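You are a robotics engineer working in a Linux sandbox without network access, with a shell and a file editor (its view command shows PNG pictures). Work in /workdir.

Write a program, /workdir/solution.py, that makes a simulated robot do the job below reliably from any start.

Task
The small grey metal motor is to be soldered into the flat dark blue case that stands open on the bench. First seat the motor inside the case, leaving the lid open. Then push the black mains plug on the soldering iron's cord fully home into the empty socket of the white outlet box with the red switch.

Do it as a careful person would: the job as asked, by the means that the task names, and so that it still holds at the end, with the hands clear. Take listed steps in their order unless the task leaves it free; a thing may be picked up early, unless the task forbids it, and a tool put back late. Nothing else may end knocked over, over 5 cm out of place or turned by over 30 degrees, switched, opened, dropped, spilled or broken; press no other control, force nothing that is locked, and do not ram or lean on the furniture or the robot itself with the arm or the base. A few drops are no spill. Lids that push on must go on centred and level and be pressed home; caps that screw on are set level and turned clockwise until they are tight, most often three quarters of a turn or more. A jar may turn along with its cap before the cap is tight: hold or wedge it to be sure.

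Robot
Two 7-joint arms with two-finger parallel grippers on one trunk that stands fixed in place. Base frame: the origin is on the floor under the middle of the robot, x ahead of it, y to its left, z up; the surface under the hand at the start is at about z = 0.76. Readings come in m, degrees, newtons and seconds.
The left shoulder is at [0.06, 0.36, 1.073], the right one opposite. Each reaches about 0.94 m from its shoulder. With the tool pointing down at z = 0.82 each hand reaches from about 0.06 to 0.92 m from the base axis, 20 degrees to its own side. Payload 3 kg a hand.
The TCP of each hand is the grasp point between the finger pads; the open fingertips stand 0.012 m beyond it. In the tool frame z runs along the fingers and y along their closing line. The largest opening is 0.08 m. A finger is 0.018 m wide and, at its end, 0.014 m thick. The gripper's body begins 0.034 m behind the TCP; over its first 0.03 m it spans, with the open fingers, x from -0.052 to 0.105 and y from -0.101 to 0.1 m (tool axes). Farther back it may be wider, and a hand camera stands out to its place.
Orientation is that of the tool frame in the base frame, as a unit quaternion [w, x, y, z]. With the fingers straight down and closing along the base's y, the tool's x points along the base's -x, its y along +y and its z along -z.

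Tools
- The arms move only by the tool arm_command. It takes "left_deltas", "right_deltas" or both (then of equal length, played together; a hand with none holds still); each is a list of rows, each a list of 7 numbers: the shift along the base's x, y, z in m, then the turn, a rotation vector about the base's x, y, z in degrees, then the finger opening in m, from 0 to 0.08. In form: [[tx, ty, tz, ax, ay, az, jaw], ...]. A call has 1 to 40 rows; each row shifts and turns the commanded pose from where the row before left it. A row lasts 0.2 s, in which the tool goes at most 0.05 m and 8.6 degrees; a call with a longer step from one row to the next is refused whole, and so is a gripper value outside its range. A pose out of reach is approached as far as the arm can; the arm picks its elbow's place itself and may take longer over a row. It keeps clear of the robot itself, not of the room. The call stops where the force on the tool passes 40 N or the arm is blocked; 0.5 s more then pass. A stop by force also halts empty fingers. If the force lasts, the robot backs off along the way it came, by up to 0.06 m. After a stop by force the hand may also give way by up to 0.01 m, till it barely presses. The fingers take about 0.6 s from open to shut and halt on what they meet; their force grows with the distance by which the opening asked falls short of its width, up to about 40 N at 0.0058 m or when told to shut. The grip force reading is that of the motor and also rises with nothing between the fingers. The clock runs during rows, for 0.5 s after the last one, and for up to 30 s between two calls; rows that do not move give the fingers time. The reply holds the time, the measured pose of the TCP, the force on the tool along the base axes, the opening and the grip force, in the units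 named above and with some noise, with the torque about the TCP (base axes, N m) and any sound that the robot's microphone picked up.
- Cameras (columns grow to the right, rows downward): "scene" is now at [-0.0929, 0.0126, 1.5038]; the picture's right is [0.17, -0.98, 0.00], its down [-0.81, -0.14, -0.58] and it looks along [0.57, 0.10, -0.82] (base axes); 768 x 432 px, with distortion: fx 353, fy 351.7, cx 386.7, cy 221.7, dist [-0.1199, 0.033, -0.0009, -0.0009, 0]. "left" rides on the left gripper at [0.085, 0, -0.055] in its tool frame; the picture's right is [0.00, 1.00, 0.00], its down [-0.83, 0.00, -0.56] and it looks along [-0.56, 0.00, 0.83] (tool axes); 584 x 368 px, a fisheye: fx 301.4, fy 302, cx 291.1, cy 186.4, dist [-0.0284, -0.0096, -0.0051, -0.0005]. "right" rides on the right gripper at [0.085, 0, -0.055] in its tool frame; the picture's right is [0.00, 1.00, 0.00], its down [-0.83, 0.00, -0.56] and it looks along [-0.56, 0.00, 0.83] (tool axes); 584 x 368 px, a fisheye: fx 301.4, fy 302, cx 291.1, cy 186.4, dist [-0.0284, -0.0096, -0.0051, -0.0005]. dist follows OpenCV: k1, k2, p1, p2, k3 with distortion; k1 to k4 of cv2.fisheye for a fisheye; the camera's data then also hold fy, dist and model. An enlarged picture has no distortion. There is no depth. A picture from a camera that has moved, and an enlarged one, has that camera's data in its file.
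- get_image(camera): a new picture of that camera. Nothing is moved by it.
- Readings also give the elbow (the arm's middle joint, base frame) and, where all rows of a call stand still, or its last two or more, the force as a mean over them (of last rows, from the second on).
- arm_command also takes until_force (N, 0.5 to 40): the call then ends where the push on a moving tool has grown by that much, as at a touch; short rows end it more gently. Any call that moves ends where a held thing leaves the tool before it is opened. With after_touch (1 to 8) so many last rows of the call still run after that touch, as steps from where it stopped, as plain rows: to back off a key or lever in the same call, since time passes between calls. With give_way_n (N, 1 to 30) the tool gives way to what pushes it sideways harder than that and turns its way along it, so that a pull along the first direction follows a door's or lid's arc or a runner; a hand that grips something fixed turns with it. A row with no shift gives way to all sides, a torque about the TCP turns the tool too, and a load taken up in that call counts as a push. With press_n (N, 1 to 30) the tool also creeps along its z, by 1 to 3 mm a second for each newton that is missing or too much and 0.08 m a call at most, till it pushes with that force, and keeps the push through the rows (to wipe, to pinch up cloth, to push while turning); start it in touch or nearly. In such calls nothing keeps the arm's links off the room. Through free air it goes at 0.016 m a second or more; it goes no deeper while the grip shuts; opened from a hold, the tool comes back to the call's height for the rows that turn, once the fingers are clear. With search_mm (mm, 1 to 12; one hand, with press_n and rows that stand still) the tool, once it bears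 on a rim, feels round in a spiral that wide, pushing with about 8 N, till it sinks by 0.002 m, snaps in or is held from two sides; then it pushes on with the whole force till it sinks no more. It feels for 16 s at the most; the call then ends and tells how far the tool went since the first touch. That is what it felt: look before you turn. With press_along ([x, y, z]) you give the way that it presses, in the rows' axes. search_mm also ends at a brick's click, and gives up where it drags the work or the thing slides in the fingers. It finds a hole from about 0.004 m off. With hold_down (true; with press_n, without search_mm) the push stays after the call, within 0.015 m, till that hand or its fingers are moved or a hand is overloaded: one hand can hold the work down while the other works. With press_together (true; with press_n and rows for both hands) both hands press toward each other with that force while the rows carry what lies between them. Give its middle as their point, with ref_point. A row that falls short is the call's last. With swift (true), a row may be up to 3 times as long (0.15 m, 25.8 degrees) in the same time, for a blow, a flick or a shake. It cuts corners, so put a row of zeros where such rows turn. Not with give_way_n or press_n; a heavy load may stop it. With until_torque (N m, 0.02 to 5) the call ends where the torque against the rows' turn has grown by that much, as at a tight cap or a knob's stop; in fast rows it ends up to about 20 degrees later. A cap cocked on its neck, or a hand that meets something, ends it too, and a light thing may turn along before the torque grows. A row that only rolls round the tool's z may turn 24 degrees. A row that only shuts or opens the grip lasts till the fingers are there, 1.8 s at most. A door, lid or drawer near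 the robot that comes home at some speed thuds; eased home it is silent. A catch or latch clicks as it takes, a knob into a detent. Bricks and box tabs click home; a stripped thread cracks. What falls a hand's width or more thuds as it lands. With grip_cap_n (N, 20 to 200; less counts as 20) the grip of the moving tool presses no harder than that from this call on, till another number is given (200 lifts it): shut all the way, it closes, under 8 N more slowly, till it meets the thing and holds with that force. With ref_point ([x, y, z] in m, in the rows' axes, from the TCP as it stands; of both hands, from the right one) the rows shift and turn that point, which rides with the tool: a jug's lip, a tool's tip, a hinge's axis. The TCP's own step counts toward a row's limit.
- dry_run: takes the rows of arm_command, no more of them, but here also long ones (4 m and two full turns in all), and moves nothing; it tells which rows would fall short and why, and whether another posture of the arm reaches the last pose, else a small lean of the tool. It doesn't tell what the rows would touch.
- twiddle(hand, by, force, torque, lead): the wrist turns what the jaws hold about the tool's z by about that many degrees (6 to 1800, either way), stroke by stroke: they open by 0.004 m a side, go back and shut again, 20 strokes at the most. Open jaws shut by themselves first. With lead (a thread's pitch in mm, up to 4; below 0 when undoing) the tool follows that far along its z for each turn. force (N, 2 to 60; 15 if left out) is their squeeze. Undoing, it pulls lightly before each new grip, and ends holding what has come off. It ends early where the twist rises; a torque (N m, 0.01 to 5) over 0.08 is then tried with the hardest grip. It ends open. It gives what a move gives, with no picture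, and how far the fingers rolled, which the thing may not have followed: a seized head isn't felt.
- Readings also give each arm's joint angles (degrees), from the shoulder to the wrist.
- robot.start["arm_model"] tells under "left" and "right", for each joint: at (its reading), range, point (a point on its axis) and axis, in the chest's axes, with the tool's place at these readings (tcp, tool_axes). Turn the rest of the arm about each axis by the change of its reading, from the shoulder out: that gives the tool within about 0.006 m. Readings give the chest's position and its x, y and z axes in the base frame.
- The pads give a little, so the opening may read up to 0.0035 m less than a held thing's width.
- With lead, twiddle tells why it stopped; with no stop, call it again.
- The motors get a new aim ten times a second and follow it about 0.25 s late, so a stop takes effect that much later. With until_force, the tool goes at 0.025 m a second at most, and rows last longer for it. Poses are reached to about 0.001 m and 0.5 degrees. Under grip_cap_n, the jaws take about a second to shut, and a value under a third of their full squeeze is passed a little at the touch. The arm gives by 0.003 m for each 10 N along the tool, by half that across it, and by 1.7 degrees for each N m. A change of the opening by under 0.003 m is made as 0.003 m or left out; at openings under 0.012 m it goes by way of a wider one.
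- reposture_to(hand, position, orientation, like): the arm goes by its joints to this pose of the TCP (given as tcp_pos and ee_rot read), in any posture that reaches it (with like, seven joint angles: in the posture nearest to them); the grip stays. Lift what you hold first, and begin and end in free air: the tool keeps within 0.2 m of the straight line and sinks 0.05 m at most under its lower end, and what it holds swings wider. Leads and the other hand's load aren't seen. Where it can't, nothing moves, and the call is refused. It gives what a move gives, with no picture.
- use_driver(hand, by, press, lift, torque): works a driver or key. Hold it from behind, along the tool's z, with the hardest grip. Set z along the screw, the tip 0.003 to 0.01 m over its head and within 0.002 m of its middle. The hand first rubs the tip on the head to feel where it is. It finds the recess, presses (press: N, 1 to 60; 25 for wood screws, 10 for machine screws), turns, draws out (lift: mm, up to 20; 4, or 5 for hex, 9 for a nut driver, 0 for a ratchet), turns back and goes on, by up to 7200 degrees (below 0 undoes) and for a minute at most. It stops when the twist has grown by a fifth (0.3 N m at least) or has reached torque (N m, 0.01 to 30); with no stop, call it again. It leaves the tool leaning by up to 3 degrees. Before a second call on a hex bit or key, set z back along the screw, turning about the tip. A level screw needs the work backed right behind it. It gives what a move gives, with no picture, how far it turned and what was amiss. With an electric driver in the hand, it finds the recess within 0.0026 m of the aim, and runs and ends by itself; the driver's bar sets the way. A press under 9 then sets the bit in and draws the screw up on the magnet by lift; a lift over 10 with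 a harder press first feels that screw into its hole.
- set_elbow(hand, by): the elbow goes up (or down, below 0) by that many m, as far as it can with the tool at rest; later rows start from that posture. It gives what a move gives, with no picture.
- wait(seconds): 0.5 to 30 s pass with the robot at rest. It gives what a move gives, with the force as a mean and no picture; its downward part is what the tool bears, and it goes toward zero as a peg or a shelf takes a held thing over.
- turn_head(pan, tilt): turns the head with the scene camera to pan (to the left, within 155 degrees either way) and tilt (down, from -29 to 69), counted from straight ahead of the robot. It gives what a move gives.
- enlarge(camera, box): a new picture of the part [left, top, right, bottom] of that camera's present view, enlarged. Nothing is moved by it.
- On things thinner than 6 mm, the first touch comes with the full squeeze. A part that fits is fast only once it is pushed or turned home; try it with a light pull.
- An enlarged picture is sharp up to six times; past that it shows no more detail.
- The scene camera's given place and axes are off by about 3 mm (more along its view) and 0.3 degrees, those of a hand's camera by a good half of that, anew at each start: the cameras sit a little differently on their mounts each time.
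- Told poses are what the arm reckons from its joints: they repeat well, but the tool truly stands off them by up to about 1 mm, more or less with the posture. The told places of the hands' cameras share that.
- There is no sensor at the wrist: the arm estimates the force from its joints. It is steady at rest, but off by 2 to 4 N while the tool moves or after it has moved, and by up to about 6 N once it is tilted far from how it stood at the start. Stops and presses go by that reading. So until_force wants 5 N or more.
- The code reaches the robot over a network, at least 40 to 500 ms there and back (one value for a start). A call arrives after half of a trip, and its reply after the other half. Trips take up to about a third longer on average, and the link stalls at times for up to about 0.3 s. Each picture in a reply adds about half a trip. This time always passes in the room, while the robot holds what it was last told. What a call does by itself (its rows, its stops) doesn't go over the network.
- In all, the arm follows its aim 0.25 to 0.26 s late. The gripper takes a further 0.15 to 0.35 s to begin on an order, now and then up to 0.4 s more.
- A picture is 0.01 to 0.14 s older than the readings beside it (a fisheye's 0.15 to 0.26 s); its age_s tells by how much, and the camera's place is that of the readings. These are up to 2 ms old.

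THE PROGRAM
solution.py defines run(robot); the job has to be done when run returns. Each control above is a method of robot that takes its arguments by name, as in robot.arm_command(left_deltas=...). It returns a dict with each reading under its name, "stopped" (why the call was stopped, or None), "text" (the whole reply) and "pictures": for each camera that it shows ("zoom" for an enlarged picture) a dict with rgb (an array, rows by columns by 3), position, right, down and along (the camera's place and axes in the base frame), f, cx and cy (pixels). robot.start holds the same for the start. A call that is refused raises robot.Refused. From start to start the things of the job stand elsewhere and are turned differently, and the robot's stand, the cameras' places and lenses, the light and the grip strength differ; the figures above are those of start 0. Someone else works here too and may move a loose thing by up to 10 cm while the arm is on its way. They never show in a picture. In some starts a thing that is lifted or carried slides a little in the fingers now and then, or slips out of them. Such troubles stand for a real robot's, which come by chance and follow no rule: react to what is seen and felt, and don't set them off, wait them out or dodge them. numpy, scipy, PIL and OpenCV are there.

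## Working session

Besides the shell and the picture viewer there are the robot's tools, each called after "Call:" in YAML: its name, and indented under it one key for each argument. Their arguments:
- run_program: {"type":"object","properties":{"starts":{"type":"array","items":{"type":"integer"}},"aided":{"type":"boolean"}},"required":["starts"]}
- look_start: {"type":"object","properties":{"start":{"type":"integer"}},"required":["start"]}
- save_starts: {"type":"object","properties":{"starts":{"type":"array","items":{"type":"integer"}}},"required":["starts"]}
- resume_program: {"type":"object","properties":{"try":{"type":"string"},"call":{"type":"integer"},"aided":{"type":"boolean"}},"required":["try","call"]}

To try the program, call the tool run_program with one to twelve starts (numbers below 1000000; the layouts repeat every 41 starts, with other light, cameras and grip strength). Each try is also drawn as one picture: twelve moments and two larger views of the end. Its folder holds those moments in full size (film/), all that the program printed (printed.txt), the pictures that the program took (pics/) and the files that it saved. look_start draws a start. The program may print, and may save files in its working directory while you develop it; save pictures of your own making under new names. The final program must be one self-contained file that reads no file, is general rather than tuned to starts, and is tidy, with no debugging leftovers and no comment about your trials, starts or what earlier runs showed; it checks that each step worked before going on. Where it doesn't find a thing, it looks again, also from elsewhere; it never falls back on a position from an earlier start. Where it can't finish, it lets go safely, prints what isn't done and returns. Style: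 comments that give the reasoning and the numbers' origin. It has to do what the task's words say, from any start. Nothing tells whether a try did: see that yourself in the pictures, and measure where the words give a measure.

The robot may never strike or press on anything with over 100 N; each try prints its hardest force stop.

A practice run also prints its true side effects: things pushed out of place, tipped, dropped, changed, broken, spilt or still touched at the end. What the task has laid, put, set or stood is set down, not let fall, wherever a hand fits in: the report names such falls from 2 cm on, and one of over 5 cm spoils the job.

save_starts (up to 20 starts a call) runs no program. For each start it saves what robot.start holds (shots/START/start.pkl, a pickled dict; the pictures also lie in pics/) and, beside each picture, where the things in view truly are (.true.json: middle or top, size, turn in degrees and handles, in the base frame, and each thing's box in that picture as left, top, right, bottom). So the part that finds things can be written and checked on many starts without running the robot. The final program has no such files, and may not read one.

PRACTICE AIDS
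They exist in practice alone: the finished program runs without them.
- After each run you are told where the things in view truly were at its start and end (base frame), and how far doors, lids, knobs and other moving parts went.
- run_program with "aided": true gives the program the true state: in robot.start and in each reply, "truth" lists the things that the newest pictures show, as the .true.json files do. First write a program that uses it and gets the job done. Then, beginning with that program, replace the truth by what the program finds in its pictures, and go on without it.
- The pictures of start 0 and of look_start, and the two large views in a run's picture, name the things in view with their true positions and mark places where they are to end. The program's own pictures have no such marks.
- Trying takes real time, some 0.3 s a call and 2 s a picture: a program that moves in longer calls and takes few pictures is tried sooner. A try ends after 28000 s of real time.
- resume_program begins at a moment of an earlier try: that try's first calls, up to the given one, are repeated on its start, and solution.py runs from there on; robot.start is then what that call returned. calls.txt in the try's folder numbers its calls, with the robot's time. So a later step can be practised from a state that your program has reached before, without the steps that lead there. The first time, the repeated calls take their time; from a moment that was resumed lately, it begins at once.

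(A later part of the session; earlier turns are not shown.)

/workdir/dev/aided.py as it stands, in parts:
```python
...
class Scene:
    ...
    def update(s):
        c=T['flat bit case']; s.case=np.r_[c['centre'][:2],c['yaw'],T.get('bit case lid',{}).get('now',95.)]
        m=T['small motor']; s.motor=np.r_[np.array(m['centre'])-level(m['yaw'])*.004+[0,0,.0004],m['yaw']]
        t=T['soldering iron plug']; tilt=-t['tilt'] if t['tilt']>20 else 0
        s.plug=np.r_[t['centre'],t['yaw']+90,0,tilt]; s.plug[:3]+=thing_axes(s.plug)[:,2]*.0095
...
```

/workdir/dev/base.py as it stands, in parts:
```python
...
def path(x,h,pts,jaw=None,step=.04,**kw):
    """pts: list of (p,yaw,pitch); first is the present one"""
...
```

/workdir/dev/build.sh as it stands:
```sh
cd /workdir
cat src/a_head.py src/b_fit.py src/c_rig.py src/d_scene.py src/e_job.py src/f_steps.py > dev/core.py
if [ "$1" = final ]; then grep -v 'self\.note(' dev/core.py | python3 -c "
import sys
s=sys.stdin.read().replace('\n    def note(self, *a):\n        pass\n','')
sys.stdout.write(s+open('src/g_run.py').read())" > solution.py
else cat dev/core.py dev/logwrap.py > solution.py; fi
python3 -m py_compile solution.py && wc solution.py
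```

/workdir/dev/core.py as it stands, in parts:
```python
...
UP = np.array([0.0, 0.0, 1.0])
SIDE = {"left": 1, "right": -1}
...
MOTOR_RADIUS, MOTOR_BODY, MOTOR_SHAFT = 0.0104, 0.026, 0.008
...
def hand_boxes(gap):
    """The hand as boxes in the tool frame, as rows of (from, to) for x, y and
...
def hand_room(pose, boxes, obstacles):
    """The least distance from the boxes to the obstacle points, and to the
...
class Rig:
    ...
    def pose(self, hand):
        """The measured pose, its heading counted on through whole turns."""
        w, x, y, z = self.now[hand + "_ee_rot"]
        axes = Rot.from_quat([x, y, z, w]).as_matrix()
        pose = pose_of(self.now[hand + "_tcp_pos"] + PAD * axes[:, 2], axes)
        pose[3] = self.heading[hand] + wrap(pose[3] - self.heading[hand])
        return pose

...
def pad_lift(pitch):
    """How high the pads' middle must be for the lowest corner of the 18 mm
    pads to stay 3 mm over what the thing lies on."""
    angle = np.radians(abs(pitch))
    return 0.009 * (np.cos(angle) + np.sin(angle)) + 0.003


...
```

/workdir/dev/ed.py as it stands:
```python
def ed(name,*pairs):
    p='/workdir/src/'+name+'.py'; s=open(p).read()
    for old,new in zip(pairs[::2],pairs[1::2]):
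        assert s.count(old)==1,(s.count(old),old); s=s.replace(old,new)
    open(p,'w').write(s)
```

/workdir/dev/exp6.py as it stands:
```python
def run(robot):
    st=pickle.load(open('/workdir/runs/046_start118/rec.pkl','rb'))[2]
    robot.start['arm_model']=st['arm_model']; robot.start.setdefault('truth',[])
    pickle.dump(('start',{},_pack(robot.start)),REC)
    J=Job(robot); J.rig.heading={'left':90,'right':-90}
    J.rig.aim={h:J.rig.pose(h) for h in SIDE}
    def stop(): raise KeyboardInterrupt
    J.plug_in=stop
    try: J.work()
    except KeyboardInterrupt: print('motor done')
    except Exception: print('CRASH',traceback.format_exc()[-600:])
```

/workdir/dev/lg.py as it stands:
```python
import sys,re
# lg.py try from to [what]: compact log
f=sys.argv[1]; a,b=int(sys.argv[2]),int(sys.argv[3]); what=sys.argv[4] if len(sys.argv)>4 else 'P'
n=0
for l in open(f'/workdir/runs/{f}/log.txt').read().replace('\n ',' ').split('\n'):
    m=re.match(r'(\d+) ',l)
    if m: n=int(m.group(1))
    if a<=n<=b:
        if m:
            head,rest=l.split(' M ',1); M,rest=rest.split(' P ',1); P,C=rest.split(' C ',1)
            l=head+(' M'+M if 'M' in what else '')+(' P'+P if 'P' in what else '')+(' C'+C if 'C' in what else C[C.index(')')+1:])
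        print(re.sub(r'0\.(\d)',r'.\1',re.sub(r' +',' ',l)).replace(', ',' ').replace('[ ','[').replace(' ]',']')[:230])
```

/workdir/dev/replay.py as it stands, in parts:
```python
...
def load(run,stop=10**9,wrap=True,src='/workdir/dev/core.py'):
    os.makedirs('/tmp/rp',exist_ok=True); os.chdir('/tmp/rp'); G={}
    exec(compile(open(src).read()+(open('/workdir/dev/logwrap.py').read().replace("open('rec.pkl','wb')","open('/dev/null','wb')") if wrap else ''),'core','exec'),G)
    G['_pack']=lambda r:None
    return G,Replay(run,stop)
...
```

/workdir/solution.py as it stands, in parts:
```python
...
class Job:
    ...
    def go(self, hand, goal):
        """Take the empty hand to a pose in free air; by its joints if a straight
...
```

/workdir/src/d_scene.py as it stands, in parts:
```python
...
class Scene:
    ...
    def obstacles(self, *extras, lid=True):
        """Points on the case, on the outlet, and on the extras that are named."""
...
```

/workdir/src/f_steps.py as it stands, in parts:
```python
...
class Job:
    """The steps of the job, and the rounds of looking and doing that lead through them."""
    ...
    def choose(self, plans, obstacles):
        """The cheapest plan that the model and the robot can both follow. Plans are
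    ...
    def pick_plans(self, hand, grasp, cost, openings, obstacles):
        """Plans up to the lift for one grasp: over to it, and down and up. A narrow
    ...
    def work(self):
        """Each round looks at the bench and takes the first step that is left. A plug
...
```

```bash
cd /workdir && cmp solution.py dev/final_042.py && echo final-in-place; cat dev/replay.py | head -50; cat dev/mkstate.py; grep -n -A22 "^def hand_room" src/*.py; grep -n -A32 "^def try_routes" src/*.py; grep -n -A26 "^def hand_boxes" src/*.py
```

```text
final-in-place
# replay.py try [ncalls]: run the current core offline on a recorded try, as long as the calls agree
import sys,os,pickle,numpy as np,cv2
class End(BaseException): pass
def records(run):
    f=open(f'/workdir/runs/{run}/rec.pkl','rb'); out=[]
    while True:
        try: out.append(pickle.load(f))
        except (EOFError,pickle.UnpicklingError): return out
def unpack(r):
    d=dict(r); d['pictures']={k:{**p,'rgb':cv2.imdecode(p['rgb'],1)} for k,p in r['pictures'].items()}; return d
class Replay:
    class Refused(Exception): pass
    def __init__(s,run,stop=10**9):
        s.R=records(run); s.start=unpack(s.R[0][2]); s.i=0; s.stop=stop
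    def __getattr__(s,name):
        def f(**kw):
            s.i+=1
            if s.i>=len(s.R) or s.i>s.stop: raise End('end at %d'%s.i)
            c,k,r=s.R[s.i]
            if c!=name or k.get('camera')!=kw.get('camera'): raise End(f'diverged at {s.i}: {name} vs {c}')
            if isinstance(r,str): raise s.Refused(r)
            return unpack(r)
        return f
def load(run,stop=10**9,wrap=True,src='/workdir/dev/core.py'):
    os.makedirs('/tmp/rp',exist_ok=True); os.chdir('/tmp/rp'); G={}
    exec(compile(open(src).read()+(open('/workdir/dev/logwrap.py').read().replace("open('rec.pkl','wb')","open('/dev/null','wb')") if wrap else ''),'core','exec'),G)
    G['_pack']=lambda r:None
    return G,Replay(run,stop)
if __name__=='__main__':
    G,R=load(sys.argv[1],int(sys.argv[2]) if len(sys.argv)>2 else 10**9)
    try: G['run'](R)
    except End as e: print(e)
import sys; sys.path.insert(0,'/workdir/dev')
from replay import *
run=sys.argv[1]
G,R=load(run,wrap=False,src=f'/workdir/dev/cores/{run[:3]}.py'); globals().update({k:v for k,v in G.items() if not k.startswith('__')})
Job.note=lambda *a:None
class Stop(BaseException): pass
import pickle
def dump(J,tag):
    st=dict(start={k:v for k,v in R.start.items() if k!='pictures'},now={k:v for k,v in J.rig.now.items() if k!='pictures'},heading=dict(J.rig.heading),
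      seen={k:getattr(J.seen,k) for k in ('socket','case','plug','motor','cord','clutter')},call=R.i,run=run)
    pickle.dump(st,open(f'/workdir/dev/states/{tag}_{run}.pkl','wb'))
om=Job.motor_plan; first=[1]
def mp(s,*a,**k):
    if first: first.pop(); dump(s,'m')
    return om(s,*a,**k)
Job.motor_plan=mp
def pp(s,*a,**k): dump(s,'p'); raise Stop
Job.plug_plan=pp
J=Job(R)
try: J.work()
except Stop: print(run,'ok',R.i)
except End as e: print(run,e)
src/a_head.py:272:def hand_room(pose, boxes, obstacles):
src/a_head.py-273-    """The least distance from the boxes to the obstacle points, and to the
src/a_head.py-274-    bench for all but the fingers."""
src/a_head.py-275-    middles, halves = boxes.mean(2), (boxes[..., 1] - boxes[..., 0]) / 2
src/a_head.py-276-    axes, tcp = tool_axes(pose), tool_point(pose)
src/a_head.py-277-    heights = tcp[2] + middles @ axes[2] - halves @ np.abs(axes[2]) - BENCH
src/a_head.py-278-    room = min(AMPLE, heights[:6].min())
src/a_head.py-279-    local = (obstacles - tcp) @ axes
src/a_head.py-280-    local = local[((local > boxes[..., 0].min(0) - AMPLE) & (local < boxes[..., 1].max(0) + AMPLE)).all(1)]
src/a_head.py-281-    if len(local):
src/a_head.py-282-        outside = np.abs(local[:, None] - middles) - halves
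src/a_head.py-283-        room = min(room, (np.linalg.norm(outside.clip(0), axis=2) + outside.max(2).clip(None, 0)).min())
src/a_head.py-284-    return room
src/a_head.py-285-
src/a_head.py-286-
src/a_head.py-287-def try_routes(model, joints, routes, boxes, obstacles):
src/a_head.py-288-    """End postures of the routes, and the least room along each. All routes
src/a_head.py-289-    have the same number of waypoints, and each has its own boxes. The wrist
src/a_head.py-290-    has to stay 2 cm over the bench, the height of the tools that lie about."""
src/a_head.py-291-    routes = np.array(routes)
src/a_head.py-292-    joints = np.broadcast_to(joints, (len(routes), 7))
src/a_head.py-293-    room = np.full(len(routes), AMPLE)
src/a_head.py-294-    tall = obstacles[obstacles[:, 2] > BENCH + 0.03][::3]
src/a_head.py:287:def try_routes(model, joints, routes, boxes, obstacles):
src/a_head.py-288-    """End postures of the routes, and the least room along each. All routes
src/a_head.py-289-    have the same number of waypoints, and each has its own boxes. The wrist
src/a_head.py-290-    has to stay 2 cm over the bench, the height of the tools that lie about."""
src/a_head.py-291-    routes = np.array(routes)
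src/a_head.py-292-    joints = np.broadcast_to(joints, (len(routes), 7))
src/a_head.py-293-    room = np.full(len(routes), AMPLE)
src/a_head.py-294-    tall = obstacles[obstacles[:, 2] > BENCH + 0.03][::3]
src/a_head.py-295-    for poses in sample(routes.swapaxes(0, 1), 0.02, 10):
src/a_head.py-296-        joints, miss = model.follow(joints, poses)
src/a_head.py-297-        balls = model.wrist_balls(joints)
src/a_head.py-298-        room[(miss > 0.002) | (balls[..., 2].min(1) < BENCH + WRIST + 0.02)] = OUT_OF_REACH
src/a_head.py-299-        for i in np.flatnonzero(room > BRUSHING):
src/a_head.py-300-            low = balls[i][balls[i][:, 2] < tall[:, 2].max(initial=0) + WRIST + AMPLE]
src/a_head.py-301-            if len(low):
src/a_head.py-302-                room[i] = min(room[i], np.linalg.norm(low[:, None] - tall, axis=2).min() - WRIST)
src/a_head.py-303-            room[i] = min(room[i], hand_room(poses[i], boxes[i], obstacles))
src/a_head.py-304-    return joints, room
src/a_head.py-305-
src/a_head.py-306-
src/a_head.py:250:def hand_boxes(gap):
src/a_head.py-251-    """The hand as boxes in the tool frame, as rows of (from, to) for x, y and
src/a_head.py-252-    z: measured from pictures that one hand took of the other."""
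src/a_head.py-253-    boxes = [(-0.019, 0.019, -0.104, 0.104, -0.050, -0.033),    # the body
src/a_head.py-254-             (-0.027, 0.027, -0.104, 0.104, -0.075, -0.050),
src/a_head.py-255-             (-0.032, 0.032, -0.104, 0.104, -0.155, -0.075),
src/a_head.py-256-             (-0.053, -0.027, -0.018, 0.018, -0.086, -0.043),   # its connector
src/a_head.py-257-             (0.072, 0.113, -0.016, 0.016, -0.085, -0.045),     # the camera
src/a_head.py-258-             (0.030, 0.080, -0.008, 0.008, -0.100, -0.068)]     # its bracket
src/a_head.py-259-    for half, inner, outer, z0, z1 in ((0.011, 0.011, 0.027, -0.036, -0.014),
src/a_head.py-260-                                       (0.010, 0.008, 0.021, -0.014, -0.006),
src/a_head.py-261-                                       (0.009, 0.000, 0.014, -0.006, 0.013)):
src/a_head.py-262-        boxes += [(-half, half, gap / 2 + inner, gap / 2 + outer, z0, z1),
src/a_head.py-263-                  (-half, half, -gap / 2 - outer, -gap / 2 - inner, z0, z1)]
src/a_head.py-264-    return np.array(boxes).reshape(-1, 3, 2)
src/a_head.py-265-
src/a_head.py-266-
src/a_head.py-267-AMPLE = 0.03            # more room than this makes no difference
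src/a_head.py-268-BRUSHING = -0.005       # the model of the wrist is about that much too large
src/a_head.py-269-OUT_OF_REACH = -1       # the room on a route that the arm can't follow
src/a_head.py-270-
src/a_head.py-271-
src/a_head.py-272-def hand_room(pose, boxes, obstacles):
src/a_head.py-273-    """The least distance from the boxes to the obstacle points, and to the
src/a_head.py-274-    bench for all but the fingers."""
src/a_head.py-275-    middles, halves = boxes.mean(2), (boxes[..., 1] - boxes[..., 0]) / 2
src/a_head.py-276-    axes, tcp = tool_axes(pose), tool_point(pose)
```

```bash
cd /workdir && cat > dev/t_lay.py <<'E'
import sys; sys.path.insert(0,'/workdir/dev')
from replay import *
G,R=load('051_start118',wrap=False); globals().update({k:v for k,v in G.items() if not k.startswith('__')})
class Stop(BaseException): pass
J=Job(R); J.rig.heading={'left':90,'right':-90}; J.rig.aim={h:J.rig.pose(h) for h in SIDE}
def lp(): raise Stop
J.laying_plan=lp
try: J.work()
except Stop: pass
del J.laying_plan
J.rig.can_follow=lambda *a:True
m=J.seen.motor; print(m.round(4))
for soft in (("clutter","plug","cord"),("plug",)):
  ob=J.seen.obstacles(*soft)
  for pitch in (45,30,-20,-30):
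    row=[]
    for hd in range(0,360,30):
        g=np.r_[m[:3]+UP*(pad_lift(pitch)-MOTOR_BODY/2),hd,pitch,0]
        picks=[p for h in SIDE for p in J.pick_plans(h,g,0,(0.04,0.03),ob)]
        ok=J.choose(picks,ob)
        row.append(f"{hd}:{hand_room(g,hand_boxes(.04),ob)*1e3:.0f}/{len(picks)}{'+' if ok else ''}")
    print(len(soft),pitch,' '.join(row))
E
python3 dev/t_lay.py
```

```text
[7.566000e-01 1.000000e-04 7.723000e-01 2.543022e+02 0.000000e+00
 9.111070e+01]
3 45 0:-7/0 30:-7/0 60:-8/0 90:-12/0 120:-9/0 150:-7/0 180:-4/0 210:-4/0 240:-3/0 270:-15/0 300:-4/0 330:-5/0
3 30 0:-4/0 30:1/2+ 60:-3/0 90:-4/0 120:-4/0 150:-3/0 180:-2/0 210:-4/0 240:-1/0 270:-2/0 300:-3/0 330:-3/0
3 -20 0:-5/0 30:-6/0 60:-1/0 90:-1/0 120:-3/0 150:-1/0 180:-4/0 210:1/0 240:-6/0 270:-10/0 300:-4/0 330:-6/0
3 -30 0:-14/0 30:-14/0 60:-1/0 90:-7/0 120:-3/0 150:-3/0 180:-4/0 210:0/0 240:-6/0 270:-11/0 300:-4/0 330:-16/0
1 45 0:-7/0 30:-7/0 60:-8/0 90:-12/0 120:-7/0 150:-7/0 180:-4/0 210:-0/0 240:-2/0 270:-15/0 300:2/4 330:-5/0
1 30 0:-4/0 30:4/4+ 60:-1/0 90:-4/0 120:3/0 150:-3/0 180:12/0 210:10/0 240:7/0 270:7/4+ 300:14/6+ 330:13/4+
1 -20 0:-5/0 30:-6/0 60:12/2+ 90:12/2+ 120:0/0 150:9/4+ 180:-1/0 210:11/4+ 240:-6/0 270:-10/0 300:11/2+ 330:-6/0
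1 -30 0:-14/0 30:-14/0 60:0/0 90:0/0 120:0/0 150:0/0 180:-4/0 210:0/0 240:-6/0 270:-11/0 300:0/0 330:-16/0
```

```bash
cd /workdir && python3 - <<'E'
import sys; sys.path.insert(0,'/workdir/dev')
from ed import ed
ed('f_steps',
'''        """To lay down a motor that has landed on its end: the hand takes it pitched one way and
        lets it go pitched the other way. Its body falls on its side from a tilt of 39 degrees."""
        motor = self.seen.motor
''','''        """To lay down a motor that has landed on its end. Its body falls on its side from a tilt
        of 39 degrees on, so the hand pitches by 55 or more between taking it and letting it go."""
        motor, swings = self.seen.motor, ((45, -25), (30, -25), (0, 55), (-10, 55), (-20, 55))
''',
'''range(0, 360, 30), ((45, -30), (-30, 45))):
                grasp = np.r_[motor[:3] + UP * (pad_lift(pitch) - MOTOR_BODY / 2), heading, pitch, 0]
                picks = self.pick_plans(hand, grasp, -0.5 * SIDE[hand] * motor[1], (0.04, 0.03), obstacles)
''','''range(0, 360, 30), swings):
                grasp = np.r_[motor[:3] + UP * (pad_lift(45) - MOTOR_BODY / 2), heading, pitch, 0]
                picks = self.pick_plans(hand, grasp, -0.01 * abs(release - pitch), (0.04, 0.03), obstacles)
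''')
E
bash dev/build.sh && cat dev/exp6.py >> solution.py
```

```text
  1918  12492 103083 solution.py
```

Call:
resume_program:
  try: "045_start118"
  call: 45
  aided: true

```text
start 118: the program ran to its end; ended at 341 s after 167 calls; force stops 0; side effects: none; picture: runs/052_start118/film.png
truly, at the start (base frame, m): small motor middle [0.702, 0.054, 0.77], turned 128.0 degrees; flat bit case middle [0.618, 0.149, 0.768], turned -166.0 degrees; soldering iron plug middle [0.733, -0.091, 0.781], turned 103.0 degrees; socket middle [0.885, 0.04, 0.79], turned -90.0 degrees; bit case lid middle [0.661, 0.16, 0.816], turned to 95.0 degrees (shut 0.0, open 95.0); large screwdriver middle [0.71, 0.335, 0.771], turned -15.0 degrees; blue bottle cap middle [0.75, -0.295, 0.871], turned -90.0 degrees; soldering iron cord middle [0.642, 0.255, 0.764]; nipper handle middle [0.715, 0.34, 0.778], turned to 29.8 degrees (shut 0.0, open 30.0); white solvent dish middle [0.59, -0.29, 0.777], turned -90.0 degrees; small screwdriver middle [0.733, 0.292, 0.767], turned -18.0 degrees; wire nippers middle [0.708, 0.387, 0.767], turned 5.0 degrees; steel parts dish middle [0.67, -0.18, 0.77], turned -90.0 degrees; red test probe middle [0.77, 0.369, 0.77], turned -137.0 degrees; alcohol bottle middle [0.75, -0.295, 0.818], turned -90.0 degrees; old toothbrush middle [0.793, 0.354, 0.767], turned -37.0 degrees
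truly, at the end (base frame, m): small motor middle [0.62, 0.15, 0.774], turned 14.0 degrees; flat bit case middle [0.618, 0.149, 0.768], turned -166.0 degrees; soldering iron plug middle [0.733, -0.091, 0.781], turned 103.0 degrees; socket middle [0.885, 0.04, 0.79], turned -90.0 degrees; bit case lid middle [0.661, 0.16, 0.816], turned to 95.0 degrees (shut 0.0, open 95.0); blue bottle cap middle [0.75, -0.295, 0.871], turned -90.0 degrees; soldering iron cord middle [0.642, 0.255, 0.764]; steel parts dish middle [0.67, -0.18, 0.77], turned -90.0 degrees; large screwdriver middle [0.71, 0.335, 0.771], turned -15.0 degrees; white solvent dish middle [0.59, -0.29, 0.777], turned -90.0 degrees; nipper handle middle [0.715, 0.34, 0.778], turned to 29.8 degrees (shut 0.0, open 30.0); alcohol bottle middle [0.75, -0.295, 0.818], turned -90.0 degrees; small screwdriver middle [0.733, 0.292, 0.767], turned -18.0 degrees; wire nippers middle [0.708, 0.387, 0.767], turned 5.0 degrees; spliced stiff wire middle [0.772, -0.194, 0.763], turned -82.0 degrees; red test probe middle [0.77, 0.369, 0.77], turned -137.0 degrees
truly, parts that move: bit case lid turns from 0 (shut) to 95 (open) degrees: 95 at the start, 95 to 95 on the way, 95 at the end; nipper handle turns from 0 (shut) to 30 (open) degrees: 29.8 at the start, 29.8 to 29.8 on the way, 29.8 at the end; iron temperature wheel turns from -125 (shut) to 125 (open) degrees: 25 at the start, 25 to 25 on the way, 25 at the end; bench outlet switch turns from -12 (shut) to 12 (open) degrees: -12 at the start, -12 to -12 on the way, -12 at the end
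Setback: stopped in row 4 (right hand): the held thing left the tool; the commanded pose is now the measured one
Setback: stopped in row 3 (right hand): the held thing left the tool; the commanded pose is now the measured one
motor done
```

```bash
cd /workdir && cp dev/final_042.py solution.py && R=$(ls runs | tail -1) && echo $R && python3 dev/lg.py $R 12 200 M | grep -v -E "best_fit|check" | cut -c1-170 | head -70
```

```text
052_start118
28 118.4 r [.3604 -.5606 1.0795] [-114.9 -2.1 .4] [1.4 -.2 .9] .0795 M([.755 .001 .777] 71.0 90) 95.0 
30 122.4 l [.3602 .559 1.08] [114.7 -19.6 -.3] [-1.1 -2.1 -.6] .08 M([.755 .001 .777] 71.0 90) 95.0 
# choose none .0s
# choose left -.53 .04 [90. -10.] [90. -10.] aside 55 .3s
32 129.1 l [7.575e-01 -1.000e-04 9.104e-01] [9.3 -1.2 .2] [.8 -1.2 2.1] .08 M([.755 .001 .777] 71.0 90) 95.0 
# choose none .0s
# choose left -.65 .04 [90. -10.] [90. -10.] aside 55 .2s
36 133.2 l [.7548 .0011 .8647] [89.7 -1.2 .1] [1.8 -1.6 2.4] .04 M([.755 .001 .777] 71.0 90) 95.0 
37 134.9 l [7.560e-01 2.000e-04 8.051e-01] [9.3 -9.6 -.1] [.3 -3.2 1.3] .04 M([.755 .001 .777] 71.0 90) 95.0 
39 137.5 l [7.554e-01 -5.000e-04 7.736e-01] [89.8 -1.1 -.1] [2. -.6 .7] .04 M([.755 .001 .777] 71.0 90) 95.0 
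40 14.1 l [7.552e-01 -1.000e-04 7.738e-01] [89.8 -1.1 -0.] [.3 -1.3 1.1] .0203 M([.755 .001 .777] 179.0 90) 95.0 
41 142.1 l [7.556e-01 8.000e-04 8.643e-01] [89.8 -1.1 -0.] [2. -1.7 -1.] .0203 M([.755 .002 .868] -69.0 90) 95.0 
# choose left -2.31 .0 False [90. 55.] aside None .2s
43 148.7 l [.5455 -.03 .8195] [89.8 54.8 -.2] [-2.7 .9 3.9] .0203 M([.546 -.032 .823] -9.0 151) 95.0 
44 152.4 l [.546 -.0295 .7737] [89.8 54.6 -.2] [-3.2 1. 3.7] .0203 M([.546 -.032 .777] -9.0 151) 95.0 stopped in row 13 (left hand): the force
45 153.8 l [.546 -.0298 .774] [89.7 54.9 -0.] [-2.1 .5 4.5] .0333 M([.546 -.037 .771] -9.0 165) 95.0 
46 156.4 l [.5458 -.029 .9097] [89.7 55. -.1] [-3. -.9 -1.] .0333 M([.546 -.037 .771] -9.0 165) 95.0 
# set_down ended .9s
# seat_motor ended 3.5s
48 161.6 l [.6046 .2495 1.0499] [9.3 -.2 0.] [2.3 -.8 .7] .08 M([.546 -.037 .771] -9.0 165) 95.0 
50 166.0 r [.6047 -.1702 1.0493] [-90. -0. 0.] [.7 -.5 .5] .0795 M([.546 -.037 .771] -9.0 165) 95.0 
# survey missing None socket [.6 -.6 .0] yaw .0 | M [.5 -1.0 -1.2] yaw .2 tilt -0/165 | P [.4 -1.1 .1] yaw .6 tilt -0,11/11 | clutter 4991 cord 2292 4.5s
# survey ended 4.5s
62 178.5 r [.3602 -.5602 1.0811] [-115. -19.9 -.2] [1.8 1.1 -.7] .0795 M([.546 -.037 .771] -9.0 165) 95.0 
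64 182.5 l [.3604 .5592 1.0802] [1.149e+02 -1.990e+01 -1.000e-01] [.2 -1.4 -.5] .08 M([.546 -.037 .771] -9.0 165) 95.0 
# choose right .74 .04 [-90. -20.] [-165. -20.] aside None .6s
66 189.7 r [.5471 -.0385 .9104] [-89.7 -2.1 -0.] [1.4 -1.3 .4] .0795 M([.546 -.037 .771] -9.0 165) 95.0 
# choose right .62 .04 [-90. -20.] [-165. -20.] aside None .7s
70 194.9 r [.5466 -.037 .8635] [-89.7 -2.1 -0.] [.4 -.8 .4] .0397 M([.546 -.037 .771] -9.0 165) 95.0 
71 196.6 r [.5473 -.038 .8032] [-89.7 -2.1 -0.] [-.4 .8 .4] .0397 M([.546 -.037 .771] -9.0 165) 95.0 
73 199.1 r [.5468 -.0376 .7734] [-9.3 -19.6 0.] [1.1 1.1 2.1] .0397 M([.546 -.037 .771] -9.0 165) 95.0 
74 201.2 r [.5468 -.0375 .7738] [-9.3 -19.6 0.] [1.4 1.5 1.4] .0197 M([.546 -.037 .77] -9.0 165) 95.0 
75 202.7 r [.5471 -.0367 .8031] [-89.3 -2.1 0.] [-.2 -.6 -.8] .0197 M([.547 -.036 .799] -89.0 165) 95.0 
76 204.1 r [.547 -.0374 .8146] [-89.8 -6.2 0.] [2.6 -.4 -1.5] .0081 M([.507 -.079 .771] -28.0 75) 95.0 stopped in row 4 (right hand): the held 
!! 76 arm_command ['stopped in row 4 (right hand): the held thing left the tool; the commanded pose is now the measured one']
# seat_motor [] SETBACK stopped in row 4 (right hand): the held thing left the tool; the commanded pose is now the measured one
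77 205.5 r [.547 -.0373 .8145] [-89.8 -6.2 0.] [2. -.5 -.2] .0 M([.496 -.101 .771] -28.0 150) 95.0 
78 206.9 r [.547 -.0373 .8146] [-89.8 -6.2 0.] [2. -.5 -.2] .013 M([.496 -.101 .771] -28.0 150) 95.0 
79 209.1 r [.5474 -.0375 .9098] [-89.8 -6.2 0.] [1. .3 -1.1] .013 M([.496 -.101 .771] -28.0 150) 95.0 
81 212.4 r [.6055 -.1711 1.0508] [-89.8 -0. -.2] [.5 -.4 .1] .0798 M([.496 -.101 .771] -28.0 150) 95.0 
83 216.4 l [.6052 .2488 1.05] [9.2 .2 -0.] [-.8 .3 .1] .08 M([.496 -.101 .771] -28.0 150) 95.0 
# survey missing None socket [.6 -.6 .0] yaw .0 | M [.0 -.9 -.9] yaw .7 tilt -0/150 | P [.5 -.8 .2] yaw .6 tilt -0,10/11 | clutter 5003 cord 2403 5.4s
# survey ended 5.4s
98 231.0 l [.3602 .5605 1.0804] [1.149e+02 -2.030e+01 -1.000e-01] [.5 -2.3 1.1] .08 M([.496 -.101 .771] -28.0 150) 95.0 
100 235.3 r [.3608 -.5595 1.0801] [-115. -2.3 .2] [1.8 1. .8] .0798 M([.496 -.101 .771] -28.0 150) 95.0 
# choose right .92 .04 [-207. -20.] [-165. -20.] aside None 1.4s
102 243.4 r [.4889 -.0988 .9106] [-207.4 -19.7 -.3] [1.9 .5 -2.2] .0798 M([.496 -.101 .771] -28.0 150) 95.0 
# choose right .89 .04 [-207. -20.] [-165. -20.] aside None .7s
106 248.5 r [.489 -.0989 .8637] [-207.4 -19.9 .3] [.2 1.7 -1.5] .0397 M([.496 -.101 .771] -28.0 150) 95.0 
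107 25.2 r [.4891 -.0994 .8038] [-207.5 -2.3 0.] [.6 1.7 -.1] .0397 M([.496 -.101 .771] -28.0 150) 95.0 
109 252.9 r [.4895 -.0993 .7736] [-2.074e+02 -1.990e+01 -2.000e-01] [.6 .8 -.3] .0397 M([.496 -.101 .771] -28.0 150) 95.0 
110 255.1 r [.4895 -.0993 .7736] [-2.074e+02 -1.990e+01 -2.000e-01] [.6 .8 -.3] .02 M([.496 -.102 .771] -27.0 150) 95.0 
111 256.4 r [.4886 -.0986 .8039] [-2.073e+02 -2.010e+01 1.000e-01] [1.7 2.5 -1.4] .0072 M([.501 -.08 .771] -27.0 77) 95.0 stopped in row 3 (right hand): the held 
!! 111 arm_command ['stopped in row 3 (right hand): the held thing left the tool; the commanded pose is now the measured one']
# seat_motor [] SETBACK stopped in row 3 (right hand): the held thing left the tool; the commanded pose is now the measured one
112 257.8 r [.4886 -.0987 .8038] [-2.073e+02 -2.010e+01 1.000e-01] [1.8 2.2 -1.6] .0 M([.504 -.074 .771] -27.0 42) 95.0 
113 259.0 r [.4886 -.0987 .8038] [-2.073e+02 -2.010e+01 1.000e-01] [1.7 2.1 -1.7] .013 M([.504 -.074 .771] -27.0 42) 95.0 
114 261.4 r [.488 -.0986 .9102] [-2.073e+02 -2.010e+01 1.000e-01] [1.9 2.2 -1.9] .013 M([.504 -.074 .771] -27.0 42) 95.0 
116 267.9 r [.6056 -.1703 1.0506] [-90. -.2 -.2] [2.2 1. -1.5] .08 M([.504 -.074 .771] -27.0 42) 95.0 
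118 272.0 l [.6058 .2493 1.0495] [9.1 .1 -.1] [0. -.6 1.9] .08 M([.504 -.074 .771] -27.0 42) 95.0 
# survey missing None socket [.6 -.6 .0] yaw .0 | M [.0 -1.2 -1.0] yaw -.6 tilt -0/42 | P [.5 -1.0 .2] yaw .6 tilt -0,10/11 | clutter 4998 cord 2374 5.4s
# survey ended 5.4s
133 286.6 r [.3601 -.5606 1.0798] [-114.9 -19.9 .3] [-.3 -.4 -.1] .08 M([.504 -.074 .771] -27.0 42) 95.0 
135 29.6 l [.3604 .5596 1.0806] [1.148e+02 -2.030e+01 -1.000e-01] [.2 -2.4 .3] .08 M([.504 -.074 .771] -27.0 42) 95.0 
# choose right .69 .04 [-208. -20.] [-165. -20.] aside None .6s
137 298.0 r [.4971 -.0709 .9096] [-207.8 -2.1 0.] [1.4 1.1 .2] .08 M([.504 -.074 .771] -27.0 42) 95.0 
# choose right .57 .04 [-208. -20.] [-165. -20.] aside None .6s
141 302.7 r [.4972 -.073 .8627] [-207.4 -20. -0.] [1.5 .4 -.6] .04 M([.504 -.074 .771] -27.0 42) 95.0 
142 304.5 r [.4975 -.0724 .8039] [-2.08e+02 -2.00e+01 1.00e-01] [1.7 1.6 .3] .04 M([.504 -.074 .771] -27.0 42) 95.0 
144 307.1 r [.4975 -.0721 .7737] [-2.075e+02 -1.980e+01 1.000e-01] [.4 1.4 -1.] .04 M([.504 -.074 .771] -27.0 42) 95.0 
```

```bash
cd /workdir && bash dev/build.sh final && cp solution.py dev/final_053.py && cp dev/core.py dev/cores/053.py && diff dev/final_042.py solution.py; awk 'length>120' solution.py | wc -l; grep -c -i -E "truth|pickle|note\(|[^_]open\(" solution.py; python3 -m pyflakes solution.py 2>&1 | head
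```

```text
 1834 12127 97924 solution.py
978a979,981
>     def motor_on_end(self):
>         return abs(thing_axes(self.motor)[2, 0]) > np.sin(np.radians(45))
> 
1101a1105
>         self.layings_left = 3   # after these, a motor on its end is seated as it stands
1368a1373,1386
>     def laying_plan(self):
>         """To lay down a motor that has landed on its end. Its body falls on its side from a tilt
>         of 39 degrees on, so the hand pitches by 55 or more between taking it and letting it go."""
>         motor, swings = self.seen.motor, ((45, -25), (30, -25), (0, 55), (-10, 55), (-20, 55))
>         for soft in (("clutter", "plug", "cord"), ("clutter", "plug"), ("plug",)):
>             obstacles, plans = self.seen.obstacles(*soft), []
>             for hand, heading, (pitch, release) in itertools.product(SIDE, range(0, 360, 30), swings):
>                 grasp = np.r_[motor[:3] + UP * (pad_lift(45) - MOTOR_BODY / 2), heading, pitch, 0]
>                 picks = self.pick_plans(hand, grasp, -0.01 * abs(release - pitch), (0.04, 0.03), obstacles)
>                 plans += [pick._replace(aside=release) for pick in picks]
>             if plan := self.choose(plans, obstacles):
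>                 return plan
>         return None
> 
1378a1397,1399
>         elif self.seen.motor_on_end() and self.layings_left:
>             self.layings_left -= 1
>             plan = self.fetch("motor", lambda: self.laying_plan() or self.motor_plan())
1790c1811
<         tries = {self.open_lid: 2, self.seat_motor: 10, self.plug_in: 16, self.put_case_back: 3}
---
>         tries = {self.open_lid: 2, self.seat_motor: 12, self.plug_in: 16, self.put_case_back: 3}
0
0
python3.13: No module named pyflakes
```

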